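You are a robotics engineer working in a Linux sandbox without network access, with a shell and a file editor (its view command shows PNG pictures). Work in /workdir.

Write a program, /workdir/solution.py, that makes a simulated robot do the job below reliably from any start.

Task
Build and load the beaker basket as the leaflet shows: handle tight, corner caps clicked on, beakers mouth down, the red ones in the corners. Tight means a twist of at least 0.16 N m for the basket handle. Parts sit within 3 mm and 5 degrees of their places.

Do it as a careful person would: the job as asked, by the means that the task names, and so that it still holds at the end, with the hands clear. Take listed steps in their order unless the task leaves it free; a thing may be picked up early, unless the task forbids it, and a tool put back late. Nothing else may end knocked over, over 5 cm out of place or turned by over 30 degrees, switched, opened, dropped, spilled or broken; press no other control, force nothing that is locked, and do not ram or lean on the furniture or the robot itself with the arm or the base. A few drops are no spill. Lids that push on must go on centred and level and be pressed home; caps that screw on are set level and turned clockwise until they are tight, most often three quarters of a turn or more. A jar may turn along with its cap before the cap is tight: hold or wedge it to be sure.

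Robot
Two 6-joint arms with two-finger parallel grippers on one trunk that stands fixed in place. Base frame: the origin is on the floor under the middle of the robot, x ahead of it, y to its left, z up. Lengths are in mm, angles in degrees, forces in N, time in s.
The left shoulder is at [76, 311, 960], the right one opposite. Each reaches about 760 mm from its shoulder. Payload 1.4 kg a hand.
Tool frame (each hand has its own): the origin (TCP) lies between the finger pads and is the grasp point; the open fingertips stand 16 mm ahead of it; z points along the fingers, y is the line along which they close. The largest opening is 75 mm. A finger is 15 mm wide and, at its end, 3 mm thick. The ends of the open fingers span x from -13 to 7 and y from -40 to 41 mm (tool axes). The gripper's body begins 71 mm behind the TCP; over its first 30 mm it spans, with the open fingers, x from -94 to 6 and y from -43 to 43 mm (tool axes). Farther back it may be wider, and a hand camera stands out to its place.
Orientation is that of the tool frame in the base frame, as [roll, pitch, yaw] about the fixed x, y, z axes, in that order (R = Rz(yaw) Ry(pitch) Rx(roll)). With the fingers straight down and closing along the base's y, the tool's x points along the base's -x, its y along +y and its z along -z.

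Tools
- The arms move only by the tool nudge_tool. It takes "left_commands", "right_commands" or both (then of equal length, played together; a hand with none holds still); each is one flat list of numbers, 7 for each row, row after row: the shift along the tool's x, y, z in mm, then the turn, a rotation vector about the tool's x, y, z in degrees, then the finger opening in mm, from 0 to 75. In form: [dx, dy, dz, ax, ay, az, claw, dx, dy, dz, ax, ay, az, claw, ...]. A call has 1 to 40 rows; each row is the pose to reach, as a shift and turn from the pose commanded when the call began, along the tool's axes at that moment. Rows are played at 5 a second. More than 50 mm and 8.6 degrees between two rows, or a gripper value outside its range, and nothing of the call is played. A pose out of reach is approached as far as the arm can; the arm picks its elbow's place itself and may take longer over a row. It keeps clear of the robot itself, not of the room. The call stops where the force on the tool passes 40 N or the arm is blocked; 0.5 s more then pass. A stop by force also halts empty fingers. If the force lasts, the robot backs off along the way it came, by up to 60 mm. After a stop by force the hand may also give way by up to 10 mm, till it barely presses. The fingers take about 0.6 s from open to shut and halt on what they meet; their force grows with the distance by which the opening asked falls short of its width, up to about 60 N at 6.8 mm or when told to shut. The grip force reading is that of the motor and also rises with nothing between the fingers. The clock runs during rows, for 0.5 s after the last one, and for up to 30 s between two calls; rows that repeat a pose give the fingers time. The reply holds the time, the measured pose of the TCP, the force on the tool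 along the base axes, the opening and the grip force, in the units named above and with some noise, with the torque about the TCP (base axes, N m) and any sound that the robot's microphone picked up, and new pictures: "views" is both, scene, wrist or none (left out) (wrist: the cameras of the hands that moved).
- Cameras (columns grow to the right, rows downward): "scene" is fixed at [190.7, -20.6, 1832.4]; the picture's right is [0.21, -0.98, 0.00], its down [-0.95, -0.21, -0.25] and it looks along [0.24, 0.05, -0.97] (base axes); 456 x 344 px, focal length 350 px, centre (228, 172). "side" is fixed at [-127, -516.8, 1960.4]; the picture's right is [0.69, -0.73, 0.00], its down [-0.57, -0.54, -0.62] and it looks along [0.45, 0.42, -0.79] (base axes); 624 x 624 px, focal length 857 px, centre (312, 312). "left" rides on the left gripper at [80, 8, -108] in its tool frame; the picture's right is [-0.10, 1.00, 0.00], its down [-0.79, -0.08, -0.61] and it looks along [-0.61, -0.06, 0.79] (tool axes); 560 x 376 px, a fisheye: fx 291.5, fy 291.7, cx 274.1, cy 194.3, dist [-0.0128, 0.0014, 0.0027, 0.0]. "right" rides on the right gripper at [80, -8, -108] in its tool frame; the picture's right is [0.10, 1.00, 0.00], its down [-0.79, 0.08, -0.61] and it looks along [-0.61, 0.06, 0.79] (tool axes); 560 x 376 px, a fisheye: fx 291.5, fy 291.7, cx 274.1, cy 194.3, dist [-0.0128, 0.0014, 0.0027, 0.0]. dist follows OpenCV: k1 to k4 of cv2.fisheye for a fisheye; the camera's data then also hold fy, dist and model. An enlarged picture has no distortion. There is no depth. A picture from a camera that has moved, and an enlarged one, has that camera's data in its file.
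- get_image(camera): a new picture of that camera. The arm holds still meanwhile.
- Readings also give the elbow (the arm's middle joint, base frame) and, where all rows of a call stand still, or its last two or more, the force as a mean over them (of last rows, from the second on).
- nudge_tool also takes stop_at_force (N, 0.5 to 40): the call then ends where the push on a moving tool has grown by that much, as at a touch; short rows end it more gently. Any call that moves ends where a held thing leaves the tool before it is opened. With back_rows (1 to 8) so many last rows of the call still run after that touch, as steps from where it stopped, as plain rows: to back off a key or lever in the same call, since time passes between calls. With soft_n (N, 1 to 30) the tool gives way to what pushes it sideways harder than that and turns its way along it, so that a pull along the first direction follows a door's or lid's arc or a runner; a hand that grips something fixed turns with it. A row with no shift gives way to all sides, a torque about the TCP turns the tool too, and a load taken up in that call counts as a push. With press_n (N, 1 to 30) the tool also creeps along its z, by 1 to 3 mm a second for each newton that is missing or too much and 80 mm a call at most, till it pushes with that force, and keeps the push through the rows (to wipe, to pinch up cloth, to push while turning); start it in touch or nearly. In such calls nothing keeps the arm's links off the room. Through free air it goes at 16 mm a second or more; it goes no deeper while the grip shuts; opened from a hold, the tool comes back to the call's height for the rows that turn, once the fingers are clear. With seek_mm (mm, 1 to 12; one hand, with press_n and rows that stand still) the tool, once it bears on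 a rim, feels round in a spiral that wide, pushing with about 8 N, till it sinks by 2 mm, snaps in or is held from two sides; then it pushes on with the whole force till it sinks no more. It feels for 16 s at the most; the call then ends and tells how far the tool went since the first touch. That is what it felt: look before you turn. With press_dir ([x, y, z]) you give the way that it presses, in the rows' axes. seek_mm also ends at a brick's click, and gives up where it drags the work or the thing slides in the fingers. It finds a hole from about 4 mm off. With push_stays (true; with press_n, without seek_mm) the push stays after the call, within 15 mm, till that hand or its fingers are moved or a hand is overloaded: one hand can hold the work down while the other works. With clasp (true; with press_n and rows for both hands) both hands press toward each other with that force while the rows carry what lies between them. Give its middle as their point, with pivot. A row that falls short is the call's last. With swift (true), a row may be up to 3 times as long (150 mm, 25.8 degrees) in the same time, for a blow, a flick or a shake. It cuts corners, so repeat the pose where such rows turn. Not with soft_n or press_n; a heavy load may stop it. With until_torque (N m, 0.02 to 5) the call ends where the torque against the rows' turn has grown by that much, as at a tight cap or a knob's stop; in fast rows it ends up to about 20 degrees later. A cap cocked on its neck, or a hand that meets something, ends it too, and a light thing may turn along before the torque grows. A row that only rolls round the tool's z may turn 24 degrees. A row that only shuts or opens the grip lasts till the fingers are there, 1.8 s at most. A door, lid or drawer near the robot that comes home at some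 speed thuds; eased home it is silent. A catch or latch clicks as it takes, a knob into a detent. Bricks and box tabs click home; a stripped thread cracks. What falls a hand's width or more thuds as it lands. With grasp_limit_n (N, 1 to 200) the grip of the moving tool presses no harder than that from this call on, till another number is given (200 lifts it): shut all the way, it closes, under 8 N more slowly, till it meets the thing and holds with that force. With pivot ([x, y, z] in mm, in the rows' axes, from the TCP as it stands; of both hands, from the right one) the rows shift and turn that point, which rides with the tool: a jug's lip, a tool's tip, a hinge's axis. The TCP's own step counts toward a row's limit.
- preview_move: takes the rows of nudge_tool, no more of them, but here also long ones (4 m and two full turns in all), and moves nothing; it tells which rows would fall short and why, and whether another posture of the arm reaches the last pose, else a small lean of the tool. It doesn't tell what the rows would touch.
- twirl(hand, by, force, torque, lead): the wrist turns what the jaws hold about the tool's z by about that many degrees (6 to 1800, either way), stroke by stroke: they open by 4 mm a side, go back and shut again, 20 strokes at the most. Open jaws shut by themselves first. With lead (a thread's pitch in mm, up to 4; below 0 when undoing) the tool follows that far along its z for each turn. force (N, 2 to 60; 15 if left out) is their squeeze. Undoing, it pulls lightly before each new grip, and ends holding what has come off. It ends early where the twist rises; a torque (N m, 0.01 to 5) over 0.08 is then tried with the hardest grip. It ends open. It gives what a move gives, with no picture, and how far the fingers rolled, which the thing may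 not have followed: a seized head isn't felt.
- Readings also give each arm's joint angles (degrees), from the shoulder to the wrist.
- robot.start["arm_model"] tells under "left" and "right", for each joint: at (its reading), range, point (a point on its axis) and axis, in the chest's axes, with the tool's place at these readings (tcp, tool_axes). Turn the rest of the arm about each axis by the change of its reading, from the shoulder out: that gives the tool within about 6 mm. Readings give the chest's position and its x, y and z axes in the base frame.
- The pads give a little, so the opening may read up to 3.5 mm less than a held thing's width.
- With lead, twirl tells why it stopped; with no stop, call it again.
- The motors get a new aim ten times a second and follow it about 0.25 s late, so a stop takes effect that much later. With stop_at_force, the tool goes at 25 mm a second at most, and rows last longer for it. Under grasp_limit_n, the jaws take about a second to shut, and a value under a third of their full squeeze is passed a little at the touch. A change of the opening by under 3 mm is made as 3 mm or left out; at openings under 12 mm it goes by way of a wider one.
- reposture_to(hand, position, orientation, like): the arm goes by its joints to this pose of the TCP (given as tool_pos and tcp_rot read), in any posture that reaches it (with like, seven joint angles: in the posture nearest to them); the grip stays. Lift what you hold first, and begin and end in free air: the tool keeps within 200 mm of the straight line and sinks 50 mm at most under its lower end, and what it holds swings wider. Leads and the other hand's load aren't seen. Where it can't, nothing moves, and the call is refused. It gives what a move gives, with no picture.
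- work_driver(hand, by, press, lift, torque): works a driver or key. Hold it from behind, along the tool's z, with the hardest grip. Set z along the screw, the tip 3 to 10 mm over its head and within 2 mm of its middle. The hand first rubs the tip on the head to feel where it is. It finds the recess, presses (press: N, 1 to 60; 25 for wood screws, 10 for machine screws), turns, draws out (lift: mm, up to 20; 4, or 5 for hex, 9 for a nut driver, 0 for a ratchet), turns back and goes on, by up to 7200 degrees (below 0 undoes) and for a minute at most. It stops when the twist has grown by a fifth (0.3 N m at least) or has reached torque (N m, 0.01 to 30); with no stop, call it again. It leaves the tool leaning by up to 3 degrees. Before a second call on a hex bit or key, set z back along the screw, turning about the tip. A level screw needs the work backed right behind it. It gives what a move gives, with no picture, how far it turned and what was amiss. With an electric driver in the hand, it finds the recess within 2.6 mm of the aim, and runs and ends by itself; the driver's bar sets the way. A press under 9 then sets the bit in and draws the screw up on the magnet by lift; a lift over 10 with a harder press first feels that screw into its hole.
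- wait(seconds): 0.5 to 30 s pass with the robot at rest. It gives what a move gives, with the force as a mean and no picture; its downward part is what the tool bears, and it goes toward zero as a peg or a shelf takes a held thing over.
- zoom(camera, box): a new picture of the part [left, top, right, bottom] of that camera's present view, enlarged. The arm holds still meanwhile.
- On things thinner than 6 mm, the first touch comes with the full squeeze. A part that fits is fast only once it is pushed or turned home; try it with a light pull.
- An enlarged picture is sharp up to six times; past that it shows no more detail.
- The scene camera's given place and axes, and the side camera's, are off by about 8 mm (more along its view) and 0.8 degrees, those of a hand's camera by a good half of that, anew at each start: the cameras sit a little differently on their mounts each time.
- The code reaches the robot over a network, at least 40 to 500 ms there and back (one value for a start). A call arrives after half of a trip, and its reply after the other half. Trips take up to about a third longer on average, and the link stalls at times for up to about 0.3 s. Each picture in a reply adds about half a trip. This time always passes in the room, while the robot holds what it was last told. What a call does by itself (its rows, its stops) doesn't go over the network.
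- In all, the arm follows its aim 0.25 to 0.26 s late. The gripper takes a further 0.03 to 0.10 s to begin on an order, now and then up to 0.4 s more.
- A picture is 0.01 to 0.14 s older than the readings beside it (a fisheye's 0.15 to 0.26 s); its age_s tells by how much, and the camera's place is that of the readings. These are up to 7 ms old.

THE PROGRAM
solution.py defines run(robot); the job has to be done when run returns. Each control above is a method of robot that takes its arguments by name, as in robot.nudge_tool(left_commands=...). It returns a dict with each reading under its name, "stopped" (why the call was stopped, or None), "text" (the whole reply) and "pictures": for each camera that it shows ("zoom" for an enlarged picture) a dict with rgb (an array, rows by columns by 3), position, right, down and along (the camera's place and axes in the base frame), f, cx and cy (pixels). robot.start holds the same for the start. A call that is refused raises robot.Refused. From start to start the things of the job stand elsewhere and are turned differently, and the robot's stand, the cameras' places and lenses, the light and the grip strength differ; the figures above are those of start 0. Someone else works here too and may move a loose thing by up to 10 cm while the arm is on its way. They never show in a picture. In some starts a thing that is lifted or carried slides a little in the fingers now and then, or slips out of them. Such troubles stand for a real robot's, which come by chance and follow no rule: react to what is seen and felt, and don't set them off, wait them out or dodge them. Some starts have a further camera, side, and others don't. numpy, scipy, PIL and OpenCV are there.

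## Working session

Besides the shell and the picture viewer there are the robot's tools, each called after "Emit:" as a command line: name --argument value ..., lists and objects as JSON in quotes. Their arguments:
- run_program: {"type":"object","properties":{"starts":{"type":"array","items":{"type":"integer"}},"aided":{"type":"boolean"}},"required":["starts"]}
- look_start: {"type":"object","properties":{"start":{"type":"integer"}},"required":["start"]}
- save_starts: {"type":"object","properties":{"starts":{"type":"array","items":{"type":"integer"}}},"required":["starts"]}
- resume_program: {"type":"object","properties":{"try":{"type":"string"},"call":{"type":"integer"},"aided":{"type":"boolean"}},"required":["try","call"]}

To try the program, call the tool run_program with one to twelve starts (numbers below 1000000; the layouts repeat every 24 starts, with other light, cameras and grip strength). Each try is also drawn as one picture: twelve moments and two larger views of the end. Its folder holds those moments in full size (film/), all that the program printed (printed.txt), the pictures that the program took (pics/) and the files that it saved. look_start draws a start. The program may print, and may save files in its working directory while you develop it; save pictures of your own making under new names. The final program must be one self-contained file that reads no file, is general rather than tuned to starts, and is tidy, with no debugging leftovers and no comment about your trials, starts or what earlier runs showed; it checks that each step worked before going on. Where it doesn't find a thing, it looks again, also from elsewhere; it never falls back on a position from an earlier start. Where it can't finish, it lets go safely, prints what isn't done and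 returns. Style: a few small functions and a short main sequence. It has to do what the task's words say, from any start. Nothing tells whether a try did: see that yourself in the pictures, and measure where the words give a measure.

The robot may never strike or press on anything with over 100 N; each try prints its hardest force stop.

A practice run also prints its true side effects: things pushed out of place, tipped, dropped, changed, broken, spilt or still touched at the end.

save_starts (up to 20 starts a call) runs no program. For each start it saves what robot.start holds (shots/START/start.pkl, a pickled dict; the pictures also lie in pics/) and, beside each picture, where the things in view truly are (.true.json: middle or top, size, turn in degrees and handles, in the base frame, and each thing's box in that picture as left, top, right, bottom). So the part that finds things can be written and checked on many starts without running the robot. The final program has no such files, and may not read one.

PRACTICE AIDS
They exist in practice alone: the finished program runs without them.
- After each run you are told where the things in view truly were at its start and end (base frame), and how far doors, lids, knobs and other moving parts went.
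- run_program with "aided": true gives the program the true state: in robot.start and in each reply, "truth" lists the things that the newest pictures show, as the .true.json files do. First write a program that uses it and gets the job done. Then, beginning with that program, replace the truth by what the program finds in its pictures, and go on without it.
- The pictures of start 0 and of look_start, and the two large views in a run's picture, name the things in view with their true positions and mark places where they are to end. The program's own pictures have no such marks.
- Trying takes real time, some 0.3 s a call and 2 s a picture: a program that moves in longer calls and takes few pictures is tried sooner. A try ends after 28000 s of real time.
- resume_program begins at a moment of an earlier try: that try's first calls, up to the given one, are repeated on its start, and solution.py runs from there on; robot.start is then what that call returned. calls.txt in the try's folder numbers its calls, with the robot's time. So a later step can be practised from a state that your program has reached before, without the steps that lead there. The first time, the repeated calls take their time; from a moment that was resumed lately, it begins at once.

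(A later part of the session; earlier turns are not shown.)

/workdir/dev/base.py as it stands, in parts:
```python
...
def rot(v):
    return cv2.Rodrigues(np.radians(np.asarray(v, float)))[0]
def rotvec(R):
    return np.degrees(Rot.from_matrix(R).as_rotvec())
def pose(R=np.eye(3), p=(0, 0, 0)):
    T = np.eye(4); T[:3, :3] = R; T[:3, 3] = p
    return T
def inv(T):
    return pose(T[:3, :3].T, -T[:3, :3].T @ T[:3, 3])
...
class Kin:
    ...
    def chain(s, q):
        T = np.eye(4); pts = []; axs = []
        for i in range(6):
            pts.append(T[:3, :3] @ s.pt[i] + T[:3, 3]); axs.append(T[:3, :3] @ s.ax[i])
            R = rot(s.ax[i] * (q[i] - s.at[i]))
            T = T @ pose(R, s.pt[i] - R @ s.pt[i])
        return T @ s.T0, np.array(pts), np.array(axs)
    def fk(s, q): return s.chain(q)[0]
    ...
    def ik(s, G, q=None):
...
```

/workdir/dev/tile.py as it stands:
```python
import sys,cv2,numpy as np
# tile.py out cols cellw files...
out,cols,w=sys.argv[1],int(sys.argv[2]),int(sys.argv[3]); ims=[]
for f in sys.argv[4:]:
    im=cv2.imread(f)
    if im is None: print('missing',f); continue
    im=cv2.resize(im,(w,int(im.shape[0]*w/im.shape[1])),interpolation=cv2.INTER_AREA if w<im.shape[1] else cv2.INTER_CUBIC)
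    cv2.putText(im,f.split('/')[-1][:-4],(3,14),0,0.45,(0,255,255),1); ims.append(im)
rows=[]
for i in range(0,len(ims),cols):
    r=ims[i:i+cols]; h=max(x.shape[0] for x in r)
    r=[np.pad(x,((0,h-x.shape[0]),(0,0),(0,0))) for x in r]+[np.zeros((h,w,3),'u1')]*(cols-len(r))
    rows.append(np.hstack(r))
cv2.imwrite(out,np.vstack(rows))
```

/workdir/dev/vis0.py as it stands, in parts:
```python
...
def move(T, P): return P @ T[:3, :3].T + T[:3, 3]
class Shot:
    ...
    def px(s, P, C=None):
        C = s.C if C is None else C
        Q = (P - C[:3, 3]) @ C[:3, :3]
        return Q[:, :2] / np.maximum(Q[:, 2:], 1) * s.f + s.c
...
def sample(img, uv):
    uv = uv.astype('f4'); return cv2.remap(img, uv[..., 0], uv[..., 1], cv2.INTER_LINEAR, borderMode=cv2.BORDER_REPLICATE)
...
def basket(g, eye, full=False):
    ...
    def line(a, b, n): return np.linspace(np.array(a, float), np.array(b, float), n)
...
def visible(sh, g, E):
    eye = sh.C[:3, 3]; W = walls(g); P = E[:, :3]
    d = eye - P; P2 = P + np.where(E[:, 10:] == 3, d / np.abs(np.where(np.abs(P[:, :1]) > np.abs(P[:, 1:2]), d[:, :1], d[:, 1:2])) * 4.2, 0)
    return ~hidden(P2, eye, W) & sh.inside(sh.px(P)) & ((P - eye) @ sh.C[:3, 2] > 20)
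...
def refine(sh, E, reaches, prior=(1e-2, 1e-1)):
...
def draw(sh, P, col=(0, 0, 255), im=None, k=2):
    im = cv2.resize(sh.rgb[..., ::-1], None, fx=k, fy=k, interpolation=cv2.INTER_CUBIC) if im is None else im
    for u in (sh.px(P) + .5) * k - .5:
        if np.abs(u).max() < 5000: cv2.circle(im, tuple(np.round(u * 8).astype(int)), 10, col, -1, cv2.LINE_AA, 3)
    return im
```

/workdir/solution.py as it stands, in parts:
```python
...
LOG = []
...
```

View /workdir/tmp/a.png

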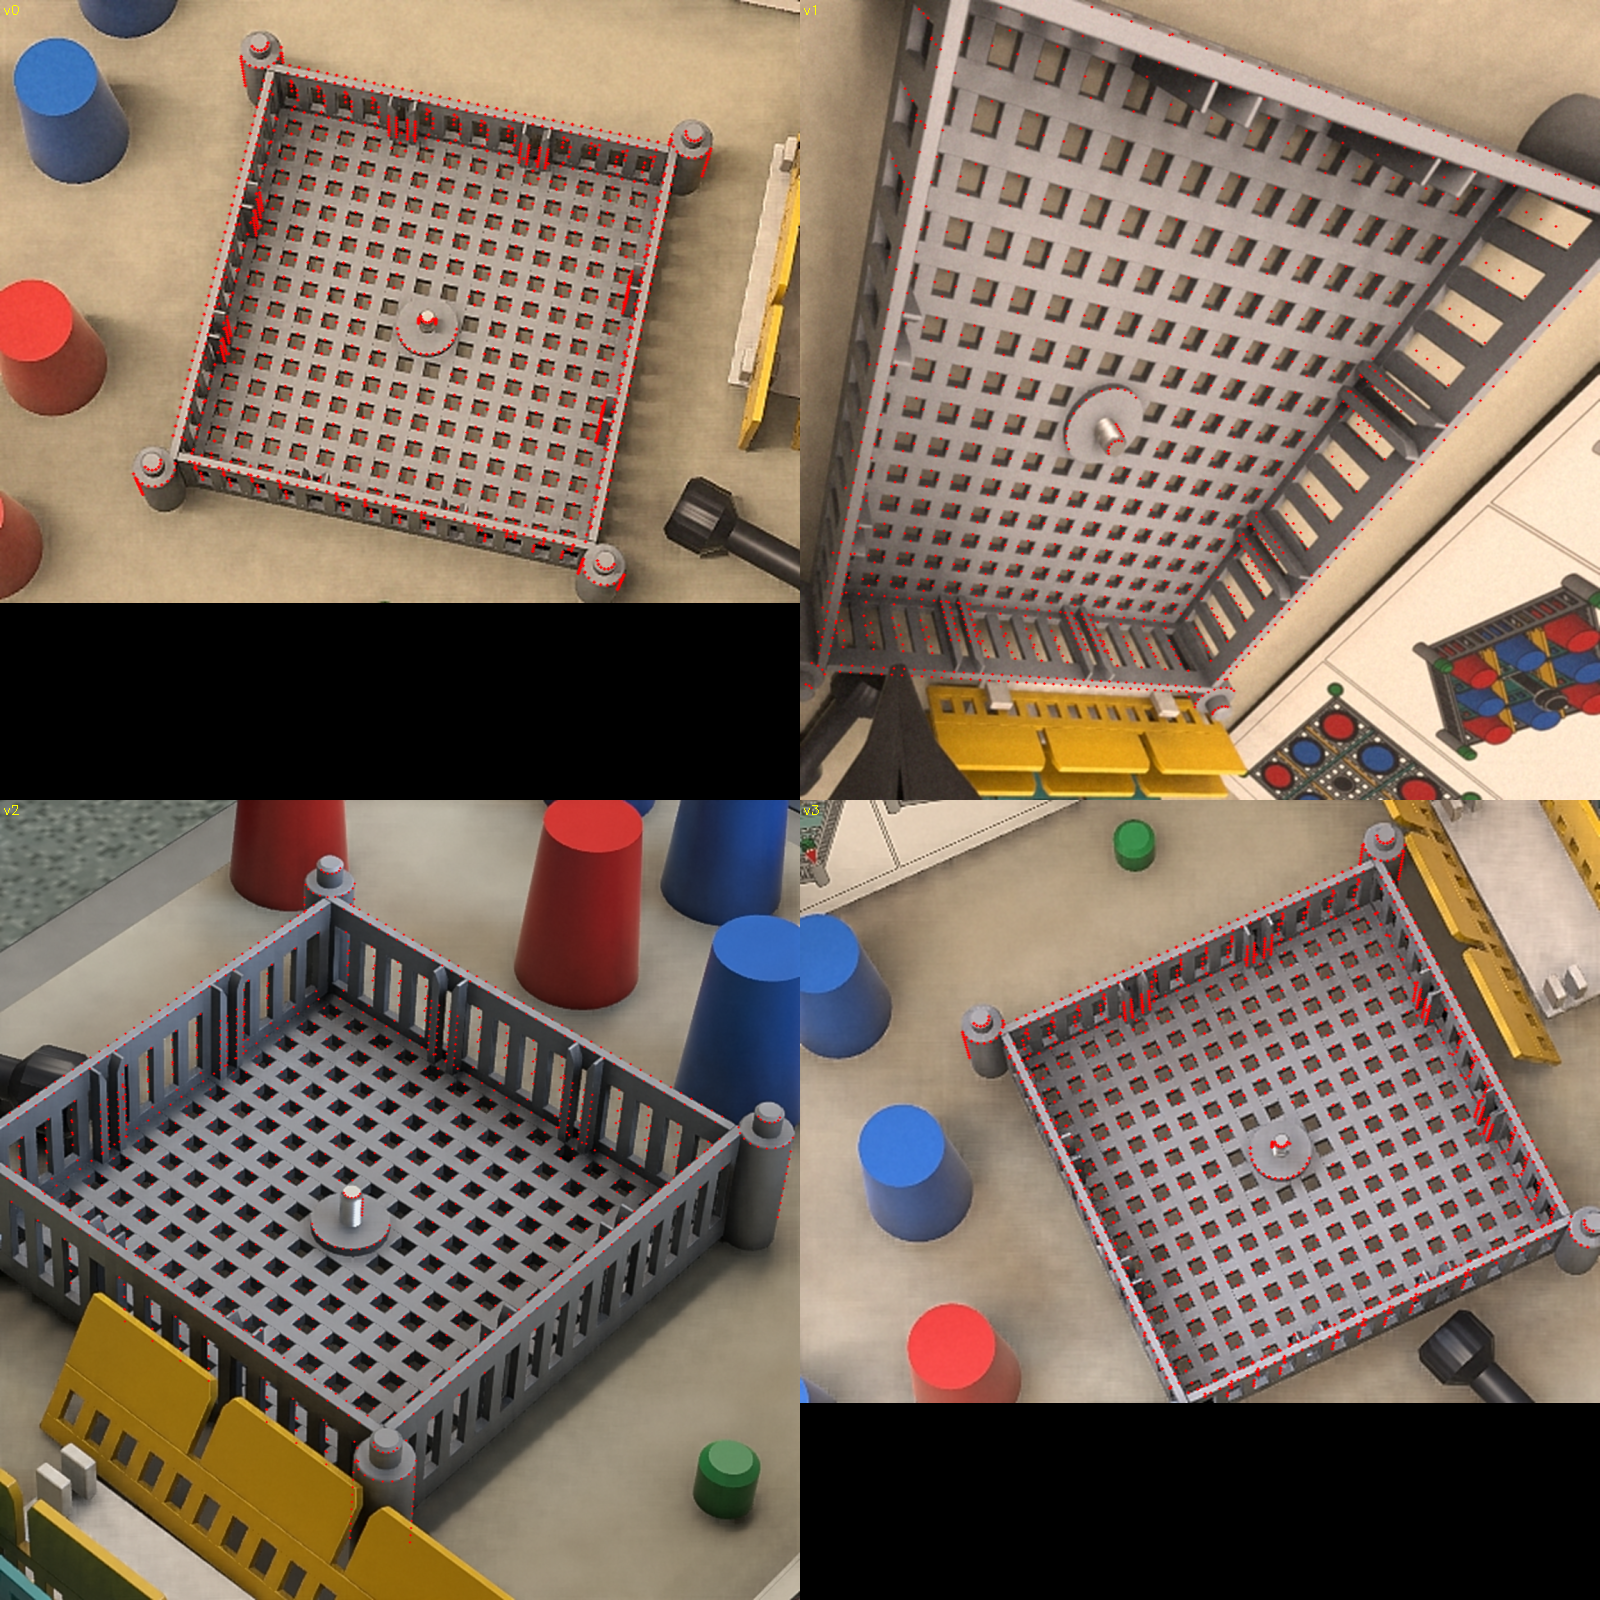

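```bash
cd /workdir; cat > tmp/f3.py <<'E'
import sys; sys.path.insert(0,'/workdir/dev')
from vis0 import *
import warnings; warnings.simplefilter('ignore')
S=pickle.load(open('tmp/S.pkl','rb')); g=pickle.load(open('tmp/g.pkl','rb')); g.update(p=12.714,a=91,o=95,H=48,h=6.8)
def rect(sh,o,u,v,nu,nv,s):
    a,b=np.meshgrid(np.arange(nu)*s,np.arange(nv)*s); P=np.array(o)+a[...,None]*np.array(u)+b[...,None]*np.array(v)
    return sample(sh.rgb[...,::-1].copy(),sh.px(P.reshape(-1,3)).reshape(nv,nu,2))
out=[]
cand=sorted([s for s in S if s['s'][0]>600 and s['cam'] in('left','right')],key=lambda s:abs(s['C'][1,3])+s['C'][2,3]*.7)
for s in S:
    sh=Shot(s['pic']); sh.C=s['C'].copy(); E=basket(g,sh.C[:3,3]); E=E[visible(sh,g,E)&np.isin(E[:,10],[0,1,2])]; s['n']=refine(sh,E,[3,2,2]).sum(); s['C']=sh.C
pickle.dump(S,open('tmp/S.pkl','wb'))
for s in cand[:2]:
    sh=Shot(s['pic']); sh.C=s['C']; print(sh.C[:3,3])
    im=rect(sh,(91,115,65),(0,-1,0),(0,0,-1),1610,490,1/7)
    for y in range(-110,111,10): cv2.line(im,((115-y)*7,0),((115-y)*7,30 if y%50 else 60),(0,0,255))
    for z in range(0,61,10): cv2.line(im,(0,(65-z)*7),(60,(65-z)*7),(0,0,255))
    out.append(im)
ims=[]
for s in [s for s in S if s['cam']=='side'][::2]+cand[:3]:
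    sh=Shot(s['pic']); sh.C=s['C']; 
    c=min([np.array([i*100,j*100,0.]) for i in(-1,1) for j in(-1,1)],key=lambda c:np.linalg.norm(sh.px((c+(0,0,50))[None])-280)); v=sh.C[:3,3]-c; u=np.cross((0,0,1),v); u/=np.linalg.norm(u)
    im=rect(sh,c-16.1*u+(0,0,65),u,(0,0,-1),322,322,.1)
    for z in range(40,61,5): cv2.line(im,(0,(65-z)*10),(40,(65-z)*10),(0,0,255))
    for y in range(-15,16,5): cv2.line(im,(161+y*10,0),(161+y*10,30),(0,0,255))
    ims.append(im)
out.append(np.hstack(ims)); cv2.imwrite('tmp/a.png',np.vstack(out))
E
python3 tmp/f3.py
cat > tmp/k1.py <<'E'
import sys; sys.path.insert(0,'/workdir/dev')
from vis0 import *
from scipy.optimize import least_squares
S=pickle.load(open('tmp/S.pkl','rb'))
def cam_of(side):
    sg = 1 if side == 'left' else -1
    al = np.array([-.607, -.06 * sg, .792]); rt = np.array([-.0995 * sg, .995, 0]); al /= np.linalg.norm(al); rt -= al * (rt @ al); rt /= np.linalg.norm(rt)
    return pose(np.array([rt, np.cross(al, rt), al]).T, (79.6, 8 * sg, -108.3))
def grav(K,q):
    T,p,a=K.chain(q); Z=np.array([0,0,-9.81e-3])
    ms=[(1.5,(p[1]+p[2])/2,1),(1.0,(p[2]+p[3])/2,2),(.45,p[4],3),(.4,p[5],4),(.6,move(T,np.array([-40,0,-85.])),5)]
    return np.array([sum(a[j]@np.cross(c-p[j],m*Z) for m,c,k in ms if k>=j) for j in range(6)])
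for run in ('008_start0','008_start8','008_start13'):
  st=pickle.load(open(f'runs/{run}/log.pkl','rb'))['start']
  for side in ('right','left'):
    K=Kin(st,side); D=[s for s in S if s['run']==run and s['cam']==side and s['n']>350]; B=np.array(D[0]['B'],float); M=cam_of(side)
    Q=np.array([K.ik(pose(p=B)@s['told']@inv(M),np.array(s['read'][side+'_joint angles'])[[0,1,3,4,5,6]])[0] for s in D]); G=np.array([grav(K,q) for q in Q])
    QC=np.array([K.ik(s['cmd'],q)[0] for s,q in zip(D,Q)])
    def res(x,mode):
        out=[]
        for s,q,gr,qc in zip(D,Q,G,QC):
            dq=x[:6].copy()
            if mode>=1: dq+=x[15:21]*gr
            if mode>=2: dq+=x[21:27]*np.tanh(gr/.03)
            if mode>=3: dq+=x[27:33]*np.tanh((qc-q)/.3)
            if mode>=4: dq+=x[33:39]*(q-Q.mean(0))/50
            C=pose(p=-B-x[12:15])@K.fk(q+dq)@pose(rot(x[9:12]),x[6:9])@M
            out.append(np.r_[(C@inv(s['C']))[:3,3],rotvec(C[:3,:3]@s['C'][:3,:3].T)*3])
        return np.r_[np.ravel(out),.3*x/np.r_[[2]*6,[3]*3,[.5]*3,[5,5,2],[1]*24]]
    for mode in (0,1,2,3,4):
        r=least_squares(res,np.zeros(39),args=(mode,)); e=r.fun[:-39].reshape(-1,6)
        print(run,side,mode,len(D),'rms',e.std(0)/[1,1,1,3,3,3], '' if mode not in(0,4) else r.x[:15])
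    print('    ',r.x[15:].reshape(4,6).round(2).tolist())
E
python3 tmp/k1.py
```

```text
[-102.66    9.49  207.21]
[-194.46  -33.42  184.71]
008_start0 right 0 22 rms [1.05 2.98 0.72 0.14 0.16 0.2 ] [ -0.46   0.17   1.37  -0.83   0.85   1.76   8.58  -2.14  -9.44  -0.4    0.22   0.16 -14.04 -12.32  -3.03]
008_start0 right 1 22 rms [1.16 2.9  0.71 0.16 0.15 0.19] 
008_start0 right 2 22 rms [1.15 2.79 0.7  0.19 0.15 0.21] 
008_start0 right 3 22 rms [0.85 2.02 0.38 0.16 0.13 0.14] 
008_start0 right 4 22 rms [0.87 2.   0.37 0.16 0.14 0.13] [ -0.11   0.36   2.46  -0.63   0.96   2.06   7.56  -2.47 -11.82  -0.33   0.07   0.18 -15.04  -9.81  -0.03]
     [[-0.0, -0.0, -0.42, 0.56, -2.47, -0.03], [-0.0, 0.09, 0.61, -0.16, 0.38, -1.02], [-0.31, -0.09, 0.0, 0.01, -0.08, -0.06], [-0.29, 0.28, 0.1, 0.16, -0.23, 0.03]]
008_start0 left 0 22 rms [0.74 1.25 0.66 0.13 0.11 0.17] [  0.35  -0.02   0.53  -1.56   0.92   0.48   2.71  -1.78  -4.67  -0.42  -0.48   0.01 -10.5   -9.19   1.33]
008_start0 left 1 22 rms [0.73 1.03 0.46 0.11 0.13 0.17] 
008_start0 left 2 22 rms [0.73 1.03 0.46 0.09 0.12 0.17] 
008_start0 left 3 22 rms [0.49 0.68 0.39 0.09 0.1  0.12] 
008_start0 left 4 22 rms [0.43 0.67 0.33 0.09 0.1  0.11] [ 0.33  1.19 -1.65 -0.93  1.09  0.41  3.34 -1.95 -3.83 -0.28 -0.59  0.02 -9.59 -8.26  1.71]
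     [[-0.0, -0.16, 0.39, 0.04, 1.26, -0.0], [0.0, 0.3, -0.41, -0.23, 0.01, -0.14], [-0.2, -0.08, -0.06, -0.03, -0.06, -0.05], [-0.35, 1.45, 0.05, 0.09, 0.2, -0.06]]
008_start8 right 0 1 rms [0. 0. 0. 0. 0. 0.] [-0.76  0.82 -0.05  0.58  1.06  2.56 -1.07  1.42 -0.57  0.27  0.17  0.13 -1.15 -4.87 -0.22]
008_start8 right 1 1 rms [0. 0. 0. 0. 0. 0.] 
008_start8 right 2 1 rms [0. 0. 0. 0. 0. 0.] 
008_start8 right 3 1 rms [0. 0. 0. 0. 0. 0.] 
008_start8 right 4 1 rms [0. 0. 0. 0. 0. 0.] [-0.68  0.04 -0.17  0.81  0.73  2.14 -0.92  1.11 -0.72  0.22  0.16  0.11 -0.86 -3.98 -0.29]
     [[-0.0, 0.12, -0.22, 0.07, -0.04, 0.0], [0.0, 0.01, -0.04, 0.2, -0.18, 0.09], [-0.08, 0.01, 0.04, 0.2, 0.18, 0.52], [0.0, 0.0, 0.0, 0.0, 0.0, 0.0]]
008_start8 left 0 2 rms [0.23 0.41 0.22 0.42 0.1  0.13] [ 0.28  0.76 -0.08 -2.69 -0.25 -2.79 -5.06  5.52 -4.49 -0.65 -0.78  0.06  5.72 -8.98 -0.23]
008_start8 left 1 2 rms [0.21 0.44 0.25 0.39 0.03 0.02] 
008_start8 left 2 2 rms [0.21 0.43 0.24 0.38 0.02 0.01] 
008_start8 left 3 2 rms [0.04 0.11 0.04 0.13 0.05 0.1 ] 
008_start8 left 4 2 rms [0.02 0.06 0.02 0.07 0.02 0.05] [-0.18 -0.93  0.08 -1.2   0.12 -2.37  0.03  1.43 -0.29  0.03 -0.38  0.12  1.52 -3.54  0.09]
     [[-0.0, 0.07, 0.13, -0.22, -0.53, 0.0], [-0.0, -0.23, 0.02, -0.3, -0.03, 0.01], [-0.81, 0.23, 0.02, -0.91, 0.03, -1.02], [0.41, 0.34, 0.22, 0.22, 1.12, 1.0]]
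008_start13 right 0 22 rms [0.78 1.19 0.54 0.14 0.14 0.17] [  0.08  -0.23   0.8   -1.65   0.59  -0.98  -8.38   3.46   5.45   0.1    0.24  -0.14 -11.23 -10.62  -1.21]
008_start13 right 1 22 rms [0.63 1.15 0.5  0.15 0.15 0.17] 
008_start13 right 2 22 rms [0.63 1.07 0.52 0.16 0.15 0.17] 
008_start13 right 3 22 rms [0.37 0.61 0.46 0.14 0.15 0.1 ] 
008_start13 right 4 22 rms [0.38 0.49 0.46 0.14 0.14 0.1 ] [ -0.04   0.4   -0.12  -1.08   0.57  -1.04  -9.05   3.71   2.82   0.07   0.18  -0.14  -9.97 -10.44   2.18]
     [[-0.0, -0.04, 0.04, -0.08, -0.58, -0.01], [-0.0, 0.1, -0.03, -0.12, 0.02, -0.36], [-0.2, -0.05, -0.01, -0.01, -0.06, -0.12], [-0.68, 0.24, -0.13, -0.22, -0.34, -0.02]]
008_start13 left 0 3 rms [0.53 2.6  0.97 0.23 0.16 0.09] [  2.41   7.36 -14.46   9.81   2.26   1.06  -3.53  -4.74   9.67  -0.56   0.01   0.03 -24.53 -28.43   3.33]
008_start13 left 1 3 rms [0.36 1.6  0.88 0.3  0.11 0.25] 
008_start13 left 2 3 rms [0.27 1.24 0.75 0.31 0.04 0.32] 
008_start13 left 3 3 rms [0.1  0.62 0.49 0.32 0.19 0.06] 
008_start13 left 4 3 rms [0.09 0.26 0.13 0.15 0.02 0.06] [-1.76 -1.34 -1.56  3.17  3.2  -2.35 -2.34 -3.94  5.26  1.19  0.75  0.23  1.17 -0.64  0.49]
     [[0.0, 0.56, -0.97, -0.41, -0.13, 0.01], [0.0, -0.34, -0.39, 0.79, -0.27, 0.33], [1.66, -0.34, 0.39, 0.81, -0.47, 0.45], [2.56, -0.1, 2.07, 1.62, 0.19, -0.73]]
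```

View /workdir/tmp/a.png

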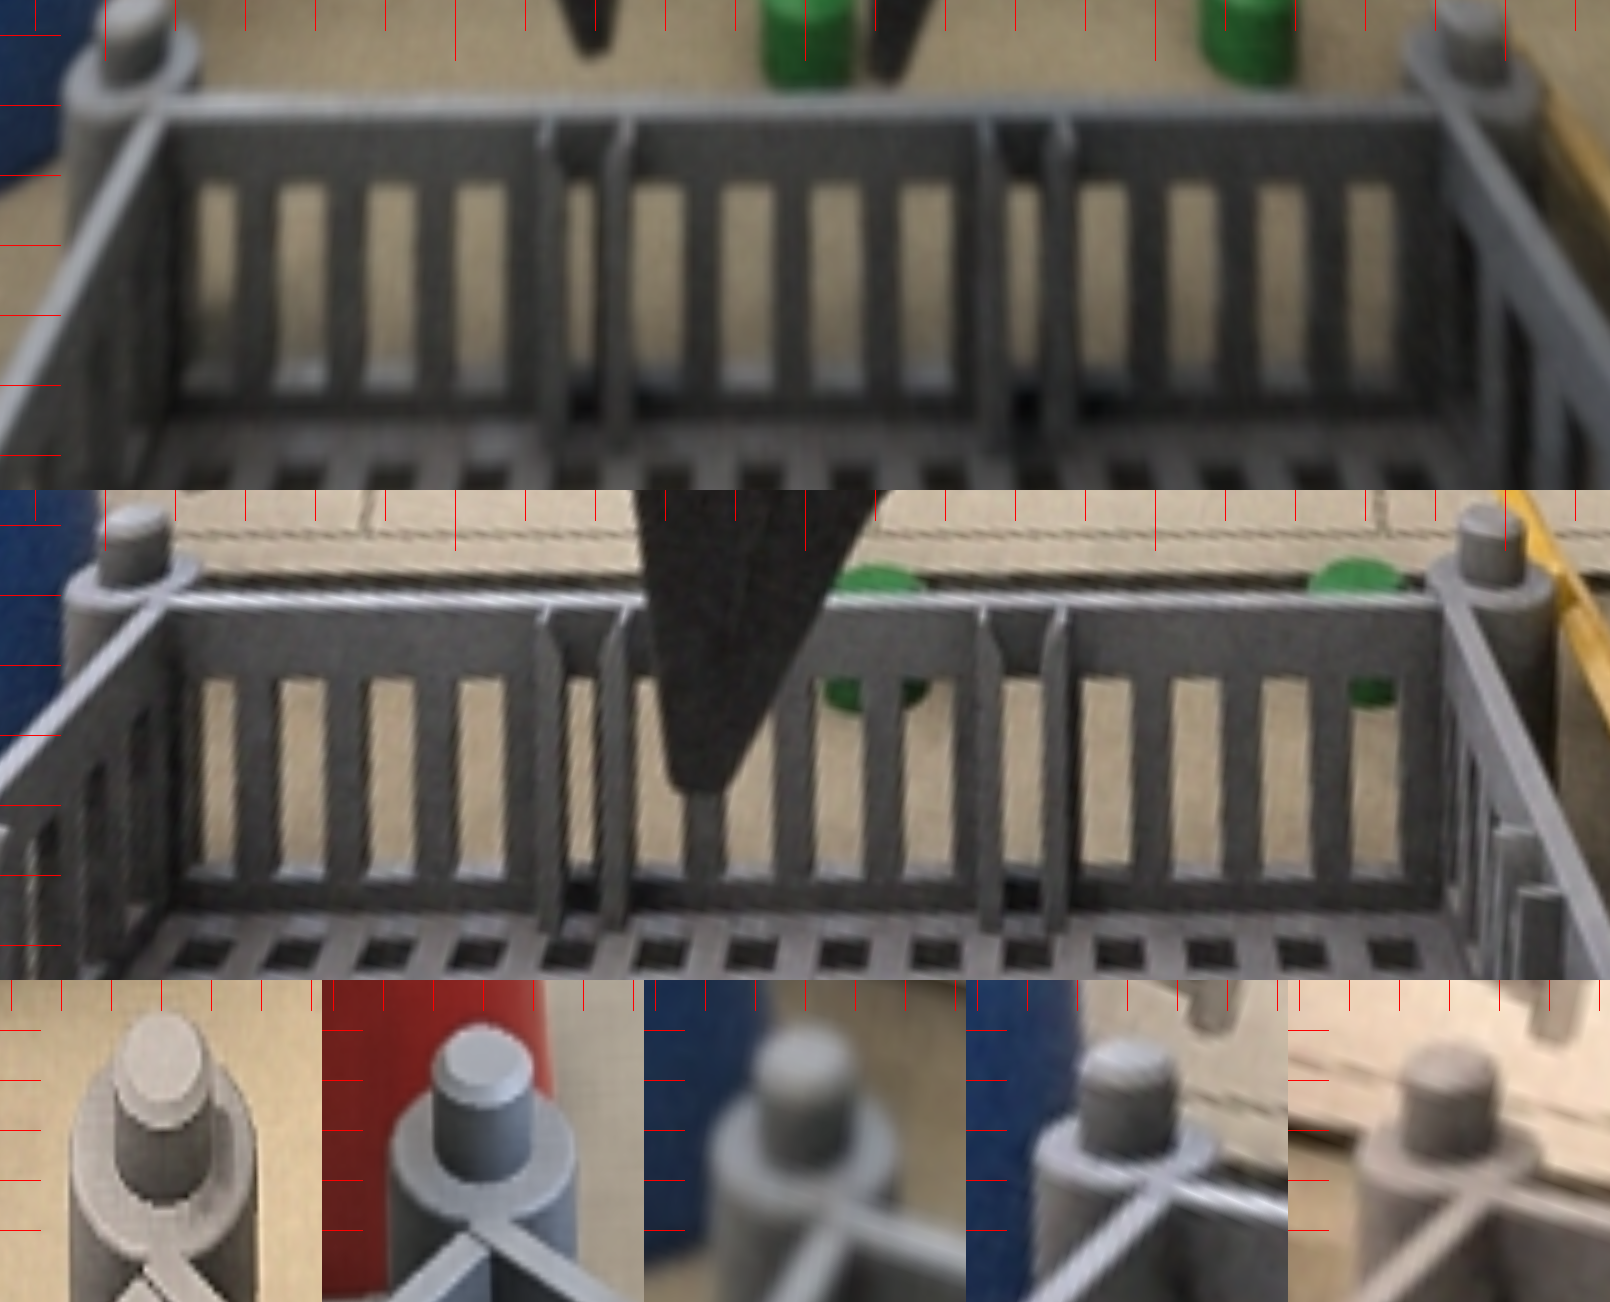

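```bash
cd /workdir
cat > tmp/f4.py <<'E'
import sys; sys.path.insert(0,'/workdir/dev')
from vis0 import *
import warnings; warnings.simplefilter('ignore')
S=pickle.load(open('tmp/S.pkl','rb')); g=pickle.load(open('tmp/g.pkl','rb')); g.update(p=12.714,a=91,o=95,H=48,h=6.8)
i=0
for run,cam in (('008_start8','right'),('008_start8','left'),('008_start13','left')):
    D=[s for s in S if s['run']==run and s['cam']==cam]
    print(run,cam,[int(s['n']) for s in D]); print([(s['C']@inv(s['told']))[:2,3].round().astype(int).tolist() for s in D])
    for s in D[1:3]:
        sh=Shot(s['pic']); sh.C=s['C']; E=basket(g,sh.C[:3,3]); cv2.imwrite(f'tmp/v{i}.png',draw(sh,E[visible(sh,g,E)&(E[:,10]<3),:3],k=1)); i+=1
E
python3 tmp/f4.py; python3 dev/tile.py tmp/a.png 3 500 tmp/v[0-5].png
```

```text
008_start8 right [131, 225, 194, 176, 224, 161, 171, 161, 146, 192, 233, 263, 245, 199, 169, 221, 705, 162, 247, 218, 89, 129]
[[-18, -16], [15, -3], [7, -16], [13, -30], [8, -9], [5, -2], [-42, 0], [-17, -23], [-24, -41], [-3, 6], [-28, -6], [15, -9], [9, 11], [14, -5], [-27, -6], [14, -2], [5, -9], [6, -15], [23, -13], [5, -1], [-3, -7], [-20, -57]]
008_start8 left [153, 183, 151, 135, 222, 128, 164, 115, 203, 132, 163, 156, 216, 143, 127, 683, 182, 597, 144, 92, 134, 119]
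[[-9, 7], [16, 16], [-2, 12], [0, -8], [22, 4], [11, 10], [1, 7], [27, 4], [17, 4], [5, 6], [20, 0], [12, 11], [22, 9], [28, 14], [-40, 12], [9, -2], [4, 9], [10, 2], [-9, 4], [-5, 0], [9, 1], [13, 5]]
008_start13 left [121, 170, 318, 159, 143, 110, 305, 152, 193, 201, 157, 745, 195, 143, 138, 129, 940, 171, 882, 161, 171, 181]
[[8, 30], [-22, 14], [10, 33], [-20, -5], [13, 43], [-29, 52], [13, 37], [-13, 31], [-6, 35], [-14, 35], [4, 52], [16, 11], [10, 36], [-6, 9], [-11, -15], [-17, 47], [15, 24], [-42, 43], [22, 22], [-13, 11], [-9, -1], [-11, 19]]
```

View /workdir/tmp/a.png

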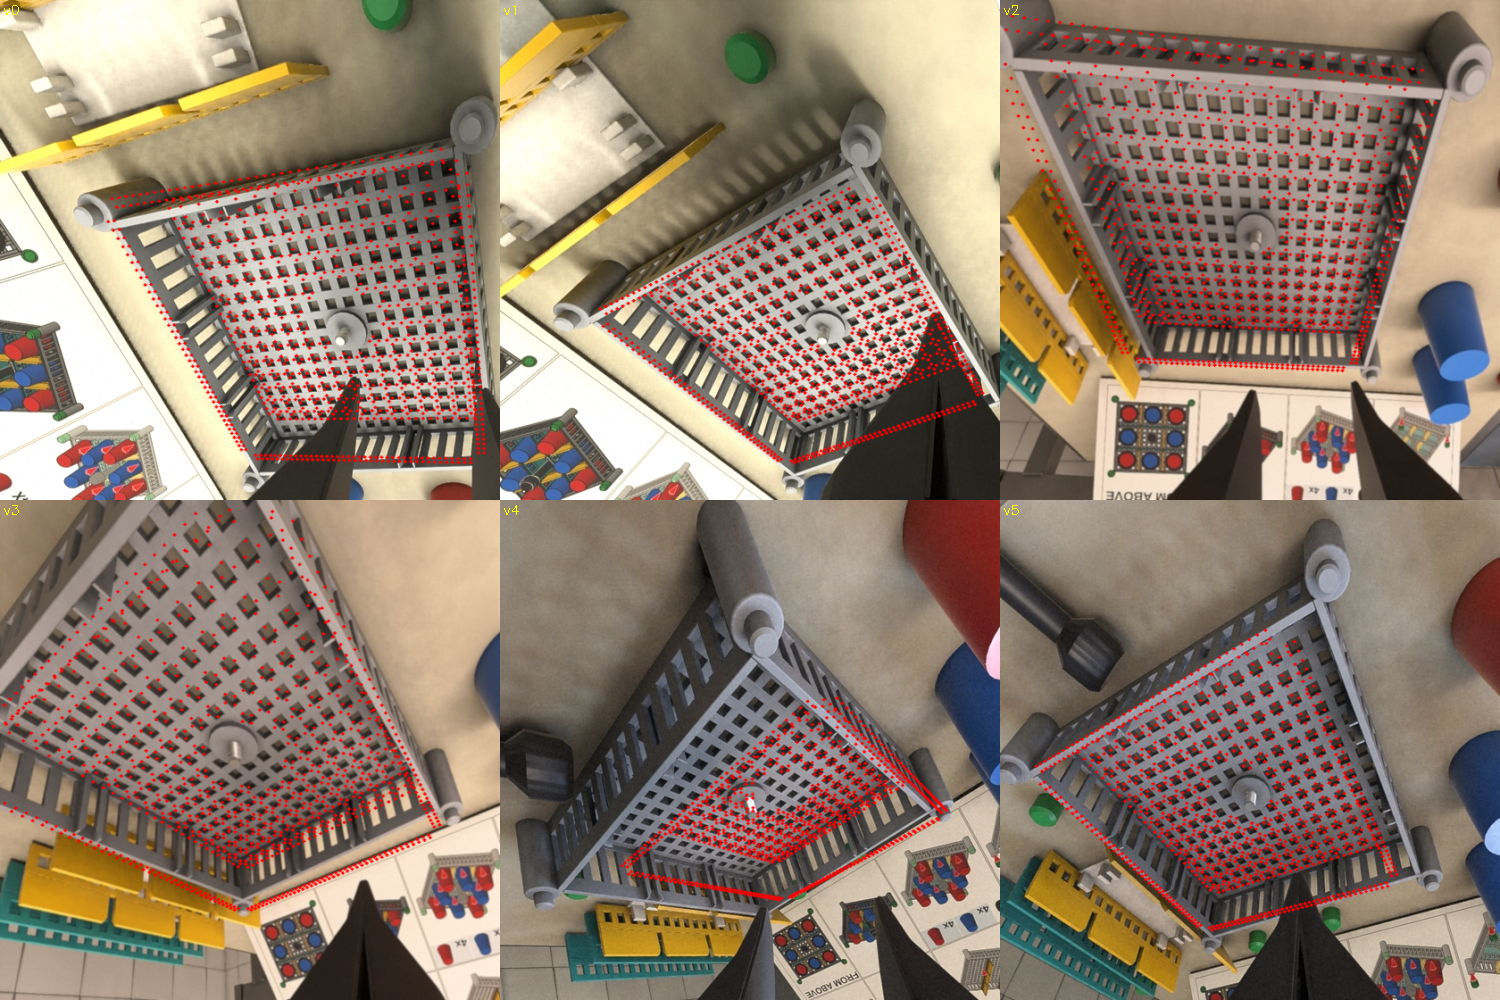

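```bash
cd /workdir
cat > dev/kin.py <<'E'
# ---------------------------------------------------------------- geometry

X, Y, Z = np.eye(3)
DOWN = np.diag([-1., 1, -1])


def turn(axis, angle):
    """Rotation matrices about a coordinate axis (0, 1, 2), for any shape of angles in degrees."""
    a = np.radians(np.asarray(angle, float))
    R = np.zeros(a.shape + (3, 3))
    i, j = (axis + 1) % 3, (axis + 2) % 3
    R[..., axis, axis] = 1
    R[..., i, i] = R[..., j, j] = np.cos(a)
    R[..., j, i] = np.sin(a)
    R[..., i, j] = -np.sin(a)
    return R


def rot(v):
    return cv2.Rodrigues(np.radians(np.asarray(v, float)))[0]


def rotvec(R):
    return np.degrees(Rotation.from_matrix(R).as_rotvec())


def pose(R=np.eye(3), p=(0, 0, 0)):
    R, p = np.asarray(R, float), np.asarray(p, float)
    T = np.zeros(np.broadcast_shapes(R.shape[:-2], p.shape[:-1]) + (4, 4))
    T[..., :3, :3], T[..., :3, 3], T[..., 3, 3] = R, p, 1
    return T


def inv(T):
    return np.linalg.inv(T)


def apply(T, P):
    return np.asarray(P, float) @ np.swapaxes(T[..., :3, :3], -1, -2) + (T[..., None, :3, 3] if T.ndim > 2 else T[:3, 3])


def shifted(T, d):
    return pose(p=d) @ T


def nudged(T, x, centre):
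    """T turned by x[3:] about centre and shifted by x[:3]."""
    R = rot(x[3:6])
    return pose(R, centre - R @ centre + x[:3]) @ T


def unit(v):
    return v / (np.linalg.norm(v, axis=-1, keepdims=True) + 1e-9)


def norm(v):
    return np.linalg.norm(v, axis=-1)


def aim(yaw, tilt, lean=0):
    """Fingers down, then turned by yaw, tilted away from the camera's side and leant sideways."""
    return turn(2, yaw) @ DOWN @ turn(1, -np.asarray(tilt, float)) @ turn(0, lean)


# ---------------------------------------------------------------- the arm's links

SHOULDER, UPPER, FORE, WRIST, HAND = 20., 264., np.array([245., 0, 60]), 74., np.array([44., 0, 166.3])
JOINTS = [0, 1, 3, 4, 5, 6]


def links(q, sign):
    """Tool pose, joint points and joint axes from the shoulder's foot; sign is 1 for the right arm."""
    q = np.asarray(q, float)
    R0 = turn(2, sign * q[..., 0])
    R3 = R0 @ turn(1, q[..., 1:4].sum(-1) - 180)
    R4 = R3 @ turn(0, sign * (90 - q[..., 4]))
    R = R4 @ turn(2, -sign * q[..., 5]) @ DOWN
    p1 = R0 @ (SHOULDER * X)
    p2 = p1 + R0 @ turn(1, q[..., 1]) @ (UPPER * Z)
    p3 = p2 + R0 @ turn(1, q[..., 1] + q[..., 2] - 90) @ FORE
    p4 = p3 - R3 @ (WRIST * Z)
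    axes = [sign * R0[..., 2]] + [R0[..., 1]] * 3 + [-sign * R3[..., 0], -sign * R4[..., 2]]
    return pose(R, p4 + R @ HAND), np.stack([0 * p1, p1, p2, p3, p4, p4], -2), np.stack(axes, -2)


def solve_links(T, sign):
    """Joint angles for tool poses, elbow up; an elbow angle of 0 marks a pose out of reach."""
    w = T[..., :3, 3] - T[..., :3, :3] @ HAND
    yaw = np.degrees(np.arctan2(w[..., 1], w[..., 0]))
    M = turn(2, -yaw) @ T[..., :3, :3] @ DOWN
    pitch = np.arctan2(M[..., 0, 2], M[..., 2, 2])
    r = np.hypot(w[..., 0], w[..., 1]) - SHOULDER + WRIST * np.sin(pitch)
    h = w[..., 2] + WRIST * np.cos(pitch)
    fore = norm(FORE)
    c = (r * r + h * h - UPPER ** 2 - fore ** 2) / (2 * UPPER * fore)
    bend = np.arccos(np.clip(c, -1, 1))
    q1 = np.degrees(np.arctan2(r, h) - np.arctan2(fore * np.sin(bend), UPPER + fore * np.cos(bend)))
    q2 = np.degrees(bend + np.arctan2(FORE[2], FORE[0]))
    return np.stack([sign * yaw, q1, np.where(c < 1, q2, 0), np.degrees(pitch) + 180 - q1 - q2,
                     90 + sign * np.degrees(np.arcsin(np.clip(M[..., 1, 2], -1, 1))),
                     -sign * np.degrees(np.arctan2(M[..., 1, 0], M[..., 1, 1]))], -1)
E
cat > dev/head.py <<'E'
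import numpy as np, cv2, pickle, time
from scipy.spatial.transform import Rotation
np.set_printoptions(precision=2, suppress=True, linewidth=220)
E
cat > dev/e5.py <<'E'
OUT = open('out.txt', 'w'); LOG = []
def P(*a): print(*a, file=OUT, flush=True)
class A:
    def __init__(s, robot, side):
        s.robot, s.side, s.sg = robot, side, 1 if side == 'right' else -1
        s.foot = np.array([60, -300. * s.sg, 960]); s.read(robot.start); s.cmd = s.q.copy(); s.claw = 75
    def fk(s, q): return shifted(links(q, s.sg)[0], s.foot)
    def read(s, r):
        s.r = r; q = np.array(r[s.side + '_joint angles'])[JOINTS]; T, p, a = links(q, s.sg)
        J = np.cross(a, T[:3, 3] - p).T * np.pi / 180; Je = np.cross(a, p[2] - p).T * np.pi / 180 * (np.arange(6) < 2)
        e = np.r_[r[s.side + '_tool_pos'] - s.foot - T[:3, 3], r[s.side + '_elbow'] - s.foot - p[2]]; J = np.vstack([J, Je])
        s.q = q + np.linalg.solve(J.T @ J + np.eye(6) * 9, J.T @ e); s.res = e - J @ (s.q - q)
    def play(s, Q, tag='', **kw):
        D = inv(s.fk(s.cmd)) @ s.fk(np.array(Q)); rows = np.c_[D[:, :3, 3], rotvec(D[:, :3, :3]), np.full(len(D), s.claw)]
        q0 = s.q; s.read(s.robot.nudge_tool(**{s.side + '_commands': rows.ravel().tolist()}, **kw)); s.cmd = np.array(Q[-1])
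        LOG.append(dict(tag=tag, Q=np.array(Q), q0=q0, q=s.q, F=np.r_[s.r[s.side + '_ft_force'], s.r[s.side + '_ft_torque']], res=s.res, t=s.r['clock']))
    def go(s, q, n=None, hold=2, **kw):
        n = n or int(np.abs(q - s.cmd).max() / 3) + 1
        s.play(list(np.linspace(s.cmd, q, n + 1)[1:]) + [q] * hold, **kw)
def run(robot):
    try: main(robot)
    finally: pickle.dump(LOG, open('log.pkl', 'wb'))
def main(robot):
    R = A(robot, 'right'); rng = np.random.default_rng(0)
    D = np.array([.35, 1.4, .9, 1.1, .75, .75]); b = np.array([0, 0, .15, .3, .05, .05])
    for q0 in ([30, 45, 70, 35, 100, 20.], [20, 25, 95, 45, 80, -30.]):
        R.go(np.array(q0), tag='go')
        for k in range(45):
            n = R.q - b; sg = np.where(np.abs(R.q - q0) > 1.5, np.sign(q0 - R.q), rng.choice([-1, 1], 6)); amp = sg * D * rng.uniform(.8, 2.6, 6)
            R.play([n, n + amp, n, n], tag='pulse')
        for k in range(25):
            n = R.q - b; sg = np.where(np.abs(R.q - q0) > 1.5, np.sign(q0 - R.q), rng.choice([-1, 1], 6)); d = sg * rng.uniform(.3, 3, 6)
            R.play([n + sg * D * .8 + d * f for f in (.33, .67, 1, 1)] + [n + d] * 2, tag='step')
    r = robot.preview_move(right_commands=[0, 0, 10, 0, 0, 0, 75]); P(r['text'])
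    q = np.array([25, 35, 85, 45, 90, 0.]); T = R.fk(q)
    r = robot.reposture_to(hand='right', position=T[:3, 3].tolist(), orientation=Rotation.from_matrix(T[:3, :3]).as_euler('xyz', degrees=True).tolist()); R.read(r); P('repost', r['clock'], R.q - q, r['text'][-300:]); R.cmd = q
    def dith(tag):
        for k in range(2):
            c = R.cmd.copy(); R.play([c + D * a for a in (3, 3, 3, 3)] + [c + D * 3] * 2); u = R.q - R.cmd; R.play([c - D * 3] * 6); v = R.q - R.cmd; R.play([c] * 3); P(tag, 'centre', (u + v) / 2, 'half', (v - u) / 2)
    dith('after reposture')
    R.claw = 0; q = solve_links(shifted(pose(aim(0, 15), (380, -230, 790)), -R.foot), 1); R.go(q); dith('before touch')
    q2 = solve_links(shifted(pose(aim(0, 15), (380, -230, 720)), -R.foot), 1); q1 = R.cmd.copy()
    R.go(q2, n=10, hold=0, stop_at_force=8); P(R.r['text'][-700:], R.r['stopped']); R.cmd = R.q.copy()
    R.go(q1); dith('after stop'); 
    r = robot.reposture_to(hand='right', position=R.fk(q1)[:3, 3].tolist(), orientation=Rotation.from_matrix(R.fk(q1)[:3, :3]).as_euler('xyz', degrees=True).tolist()); P('clock', R.r['clock'], r['clock']); R.read(r); R.cmd = q1; dith('after reposture2')
    for z in range(770, 690, -8):
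        R.go(solve_links(shifted(pose(aim(0, 15), (380, -230, z)), -R.foot), 1), tag='press'); P(z, R.r['right_tool_pos'], R.q - R.cmd, LOG[-1]['F'], R.r['stopped'])
        if R.r['stopped']: break
    R.go(q1); dith('end')
E
cat dev/head.py dev/kin.py dev/e5.py > solution.py
```

```text
(no output)
```

Emit:
run_program --starts '[7,16]' --aided true

```text
start 7: the program crashed; ended at 22 s after 12 calls; force stops 0; side effects: none; picture: runs/009_start7/film.png
truly, at the start (base frame, mm): divider middle [544.0, -82.0, 766.0], turned -3.0 degrees; divider middle [560.0, -148.0, 772.0], turned 0.0 degrees; divider middle [560.0, -172.0, 772.0], turned 2.0 degrees; divider middle [560.0, -220.0, 772.0], turned 0.0 degrees; juice beaker middle [386.0, 215.0, 778.0], turned 69.0 degrees; juice beaker middle [360.0, 313.0, 778.0], turned 113.0 degrees; juice beaker middle [472.0, 216.0, 778.0], turned 81.0 degrees; juice beaker middle [439.0, 321.0, 778.0], turned 87.0 degrees; juice beaker middle [550.0, 197.0, 778.0], turned 66.0 degrees; juice beaker middle [525.0, 297.0, 778.0], turned 65.0 degrees; juice beaker middle [643.0, 216.0, 778.0], turned 94.0 degrees; juice beaker middle [645.0, 306.0, 778.0], turned 73.0 degrees; basket handle middle [636.0, -27.0, 757.0], turned -90.0 degrees; corner cap middle [423.0, -211.0, 751.0], turned -63.0 degrees; corner cap middle [437.0, -167.0, 751.0], turned 168.0 degrees; corner cap middle [319.0, 191.0, 751.0], turned -69.0 degrees
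truly, at the end (base frame, mm): divider middle [544.0, -82.0, 766.0], turned -3.0 degrees; divider middle [560.0, -148.0, 772.0], turned 0.0 degrees; divider middle [560.0, -172.0, 772.0], turned 2.0 degrees; divider middle [560.0, -220.0, 772.0], turned 0.0 degrees; juice beaker middle [386.0, 215.0, 778.0], turned 69.0 degrees; juice beaker middle [360.0, 313.0, 778.0], turned 113.0 degrees; juice beaker middle [472.0, 216.0, 778.0], turned 81.0 degrees; juice beaker middle [439.0, 321.0, 778.0], turned 87.0 degrees; juice beaker middle [550.0, 197.0, 778.0], turned 66.0 degrees; juice beaker middle [525.0, 297.0, 778.0], turned 65.0 degrees; juice beaker middle [643.0, 216.0, 778.0], turned 94.0 degrees; juice beaker middle [645.0, 306.0, 778.0], turned 73.0 degrees; basket handle middle [636.0, -27.0, 757.0], turned -90.0 degrees; corner cap middle [423.0, -211.0, 751.0], turned -63.0 degrees; corner cap middle [437.0, -167.0, 751.0], turned 168.0 degrees; corner cap middle [319.0, 191.0, 751.0], turned -69.0 degrees
Traceback (most recent call last):
  File "solution.py", line 125, in run
    try: main(robot)
         ~~~~^^^^^^^
  File "solution.py", line 134, in main
    R.play([n, n + amp, n, n], tag='pulse')
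    ~~~~~~^^^^^^^^^^^^^^^^^^^^^^^^^^^^^^^^^
  File "solution.py", line 119, in play
    q0 = s.q; s.read(s.robot.nudge_tool(**{s.side + '_commands': rows.ravel().tolist()}, **kw)); s.cmd = np.array(Q[-1])
                     ~~~~~~~~~~~~~~~~~~^^^^^^^^^^^^^^^^^^^^^^^^^^^^^^^^^^^^^^^^^^^^^^^^^^^^^^^
Refused: row 2 steps farther than a row can; nothing moved

start 16: the program crashed; ended at 20 s after 12 calls; force stops 0; side effects: none; picture: runs/009_start16/film.png
truly, at the start (base frame, mm): divider middle [557.0, -83.0, 765.0], turned -1.0 degrees; divider middle [561.0, -130.0, 772.0], turned -2.0 degrees; divider middle [556.0, -165.0, 772.0], turned 5.0 degrees; divider middle [560.0, -220.0, 772.0], turned 0.0 degrees; juice beaker middle [351.0, 203.0, 778.0], turned 71.0 degrees; juice beaker middle [362.0, 321.0, 778.0], turned 64.0 degrees; juice beaker middle [450.0, 193.0, 778.0], turned 85.0 degrees; juice beaker middle [472.0, 328.0, 778.0], turned 67.0 degrees; juice beaker middle [541.0, 218.0, 778.0], turned 72.0 degrees; juice beaker middle [558.0, 320.0, 778.0], turned 95.0 degrees; juice beaker middle [614.0, 226.0, 778.0], turned 94.0 degrees; juice beaker middle [732.0, 274.0, 778.0], turned 107.0 degrees; basket handle middle [318.0, -75.0, 755.0], turned -114.0 degrees; corner cap middle [432.0, -161.0, 751.0], turned 76.0 degrees; corner cap middle [323.0, 11.0, 751.0], turned 114.0 degrees; corner cap middle [640.0, 140.0, 751.0], turned 8.0 degrees
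truly, at the end (base frame, mm): divider middle [557.0, -83.0, 765.0], turned -1.0 degrees; divider middle [561.0, -130.0, 772.0], turned -2.0 degrees; divider middle [556.0, -165.0, 772.0], turned 5.0 degrees; divider middle [560.0, -220.0, 772.0], turned 0.0 degrees; juice beaker middle [351.0, 203.0, 778.0], turned 71.0 degrees; juice beaker middle [362.0, 321.0, 778.0], turned 64.0 degrees; juice beaker middle [450.0, 193.0, 778.0], turned 85.0 degrees; juice beaker middle [472.0, 328.0, 778.0], turned 67.0 degrees; juice beaker middle [541.0, 218.0, 778.0], turned 72.0 degrees; juice beaker middle [558.0, 320.0, 778.0], turned 95.0 degrees; juice beaker middle [614.0, 226.0, 778.0], turned 94.0 degrees; juice beaker middle [732.0, 274.0, 778.0], turned 107.0 degrees; basket handle middle [318.0, -75.0, 755.0], turned -114.0 degrees; corner cap middle [432.0, -161.0, 751.0], turned 76.0 degrees; corner cap middle [323.0, 11.0, 751.0], turned 114.0 degrees; corner cap middle [640.0, 140.0, 751.0], turned 8.0 degrees
Traceback (most recent call last):
  File "solution.py", line 125, in run
    try: main(robot)
         ~~~~^^^^^^^
  File "solution.py", line 134, in main
    R.play([n, n + amp, n, n], tag='pulse')
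    ~~~~~~^^^^^^^^^^^^^^^^^^^^^^^^^^^^^^^^^
  File "solution.py", line 119, in play
    q0 = s.q; s.read(s.robot.nudge_tool(**{s.side + '_commands': rows.ravel().tolist()}, **kw)); s.cmd = np.array(Q[-1])
                     ~~~~~~~~~~~~~~~~~~^^^^^^^^^^^^^^^^^^^^^^^^^^^^^^^^^^^^^^^^^^^^^^^^^^^^^^^
Refused: row 2 steps farther than a row can; nothing moved
```

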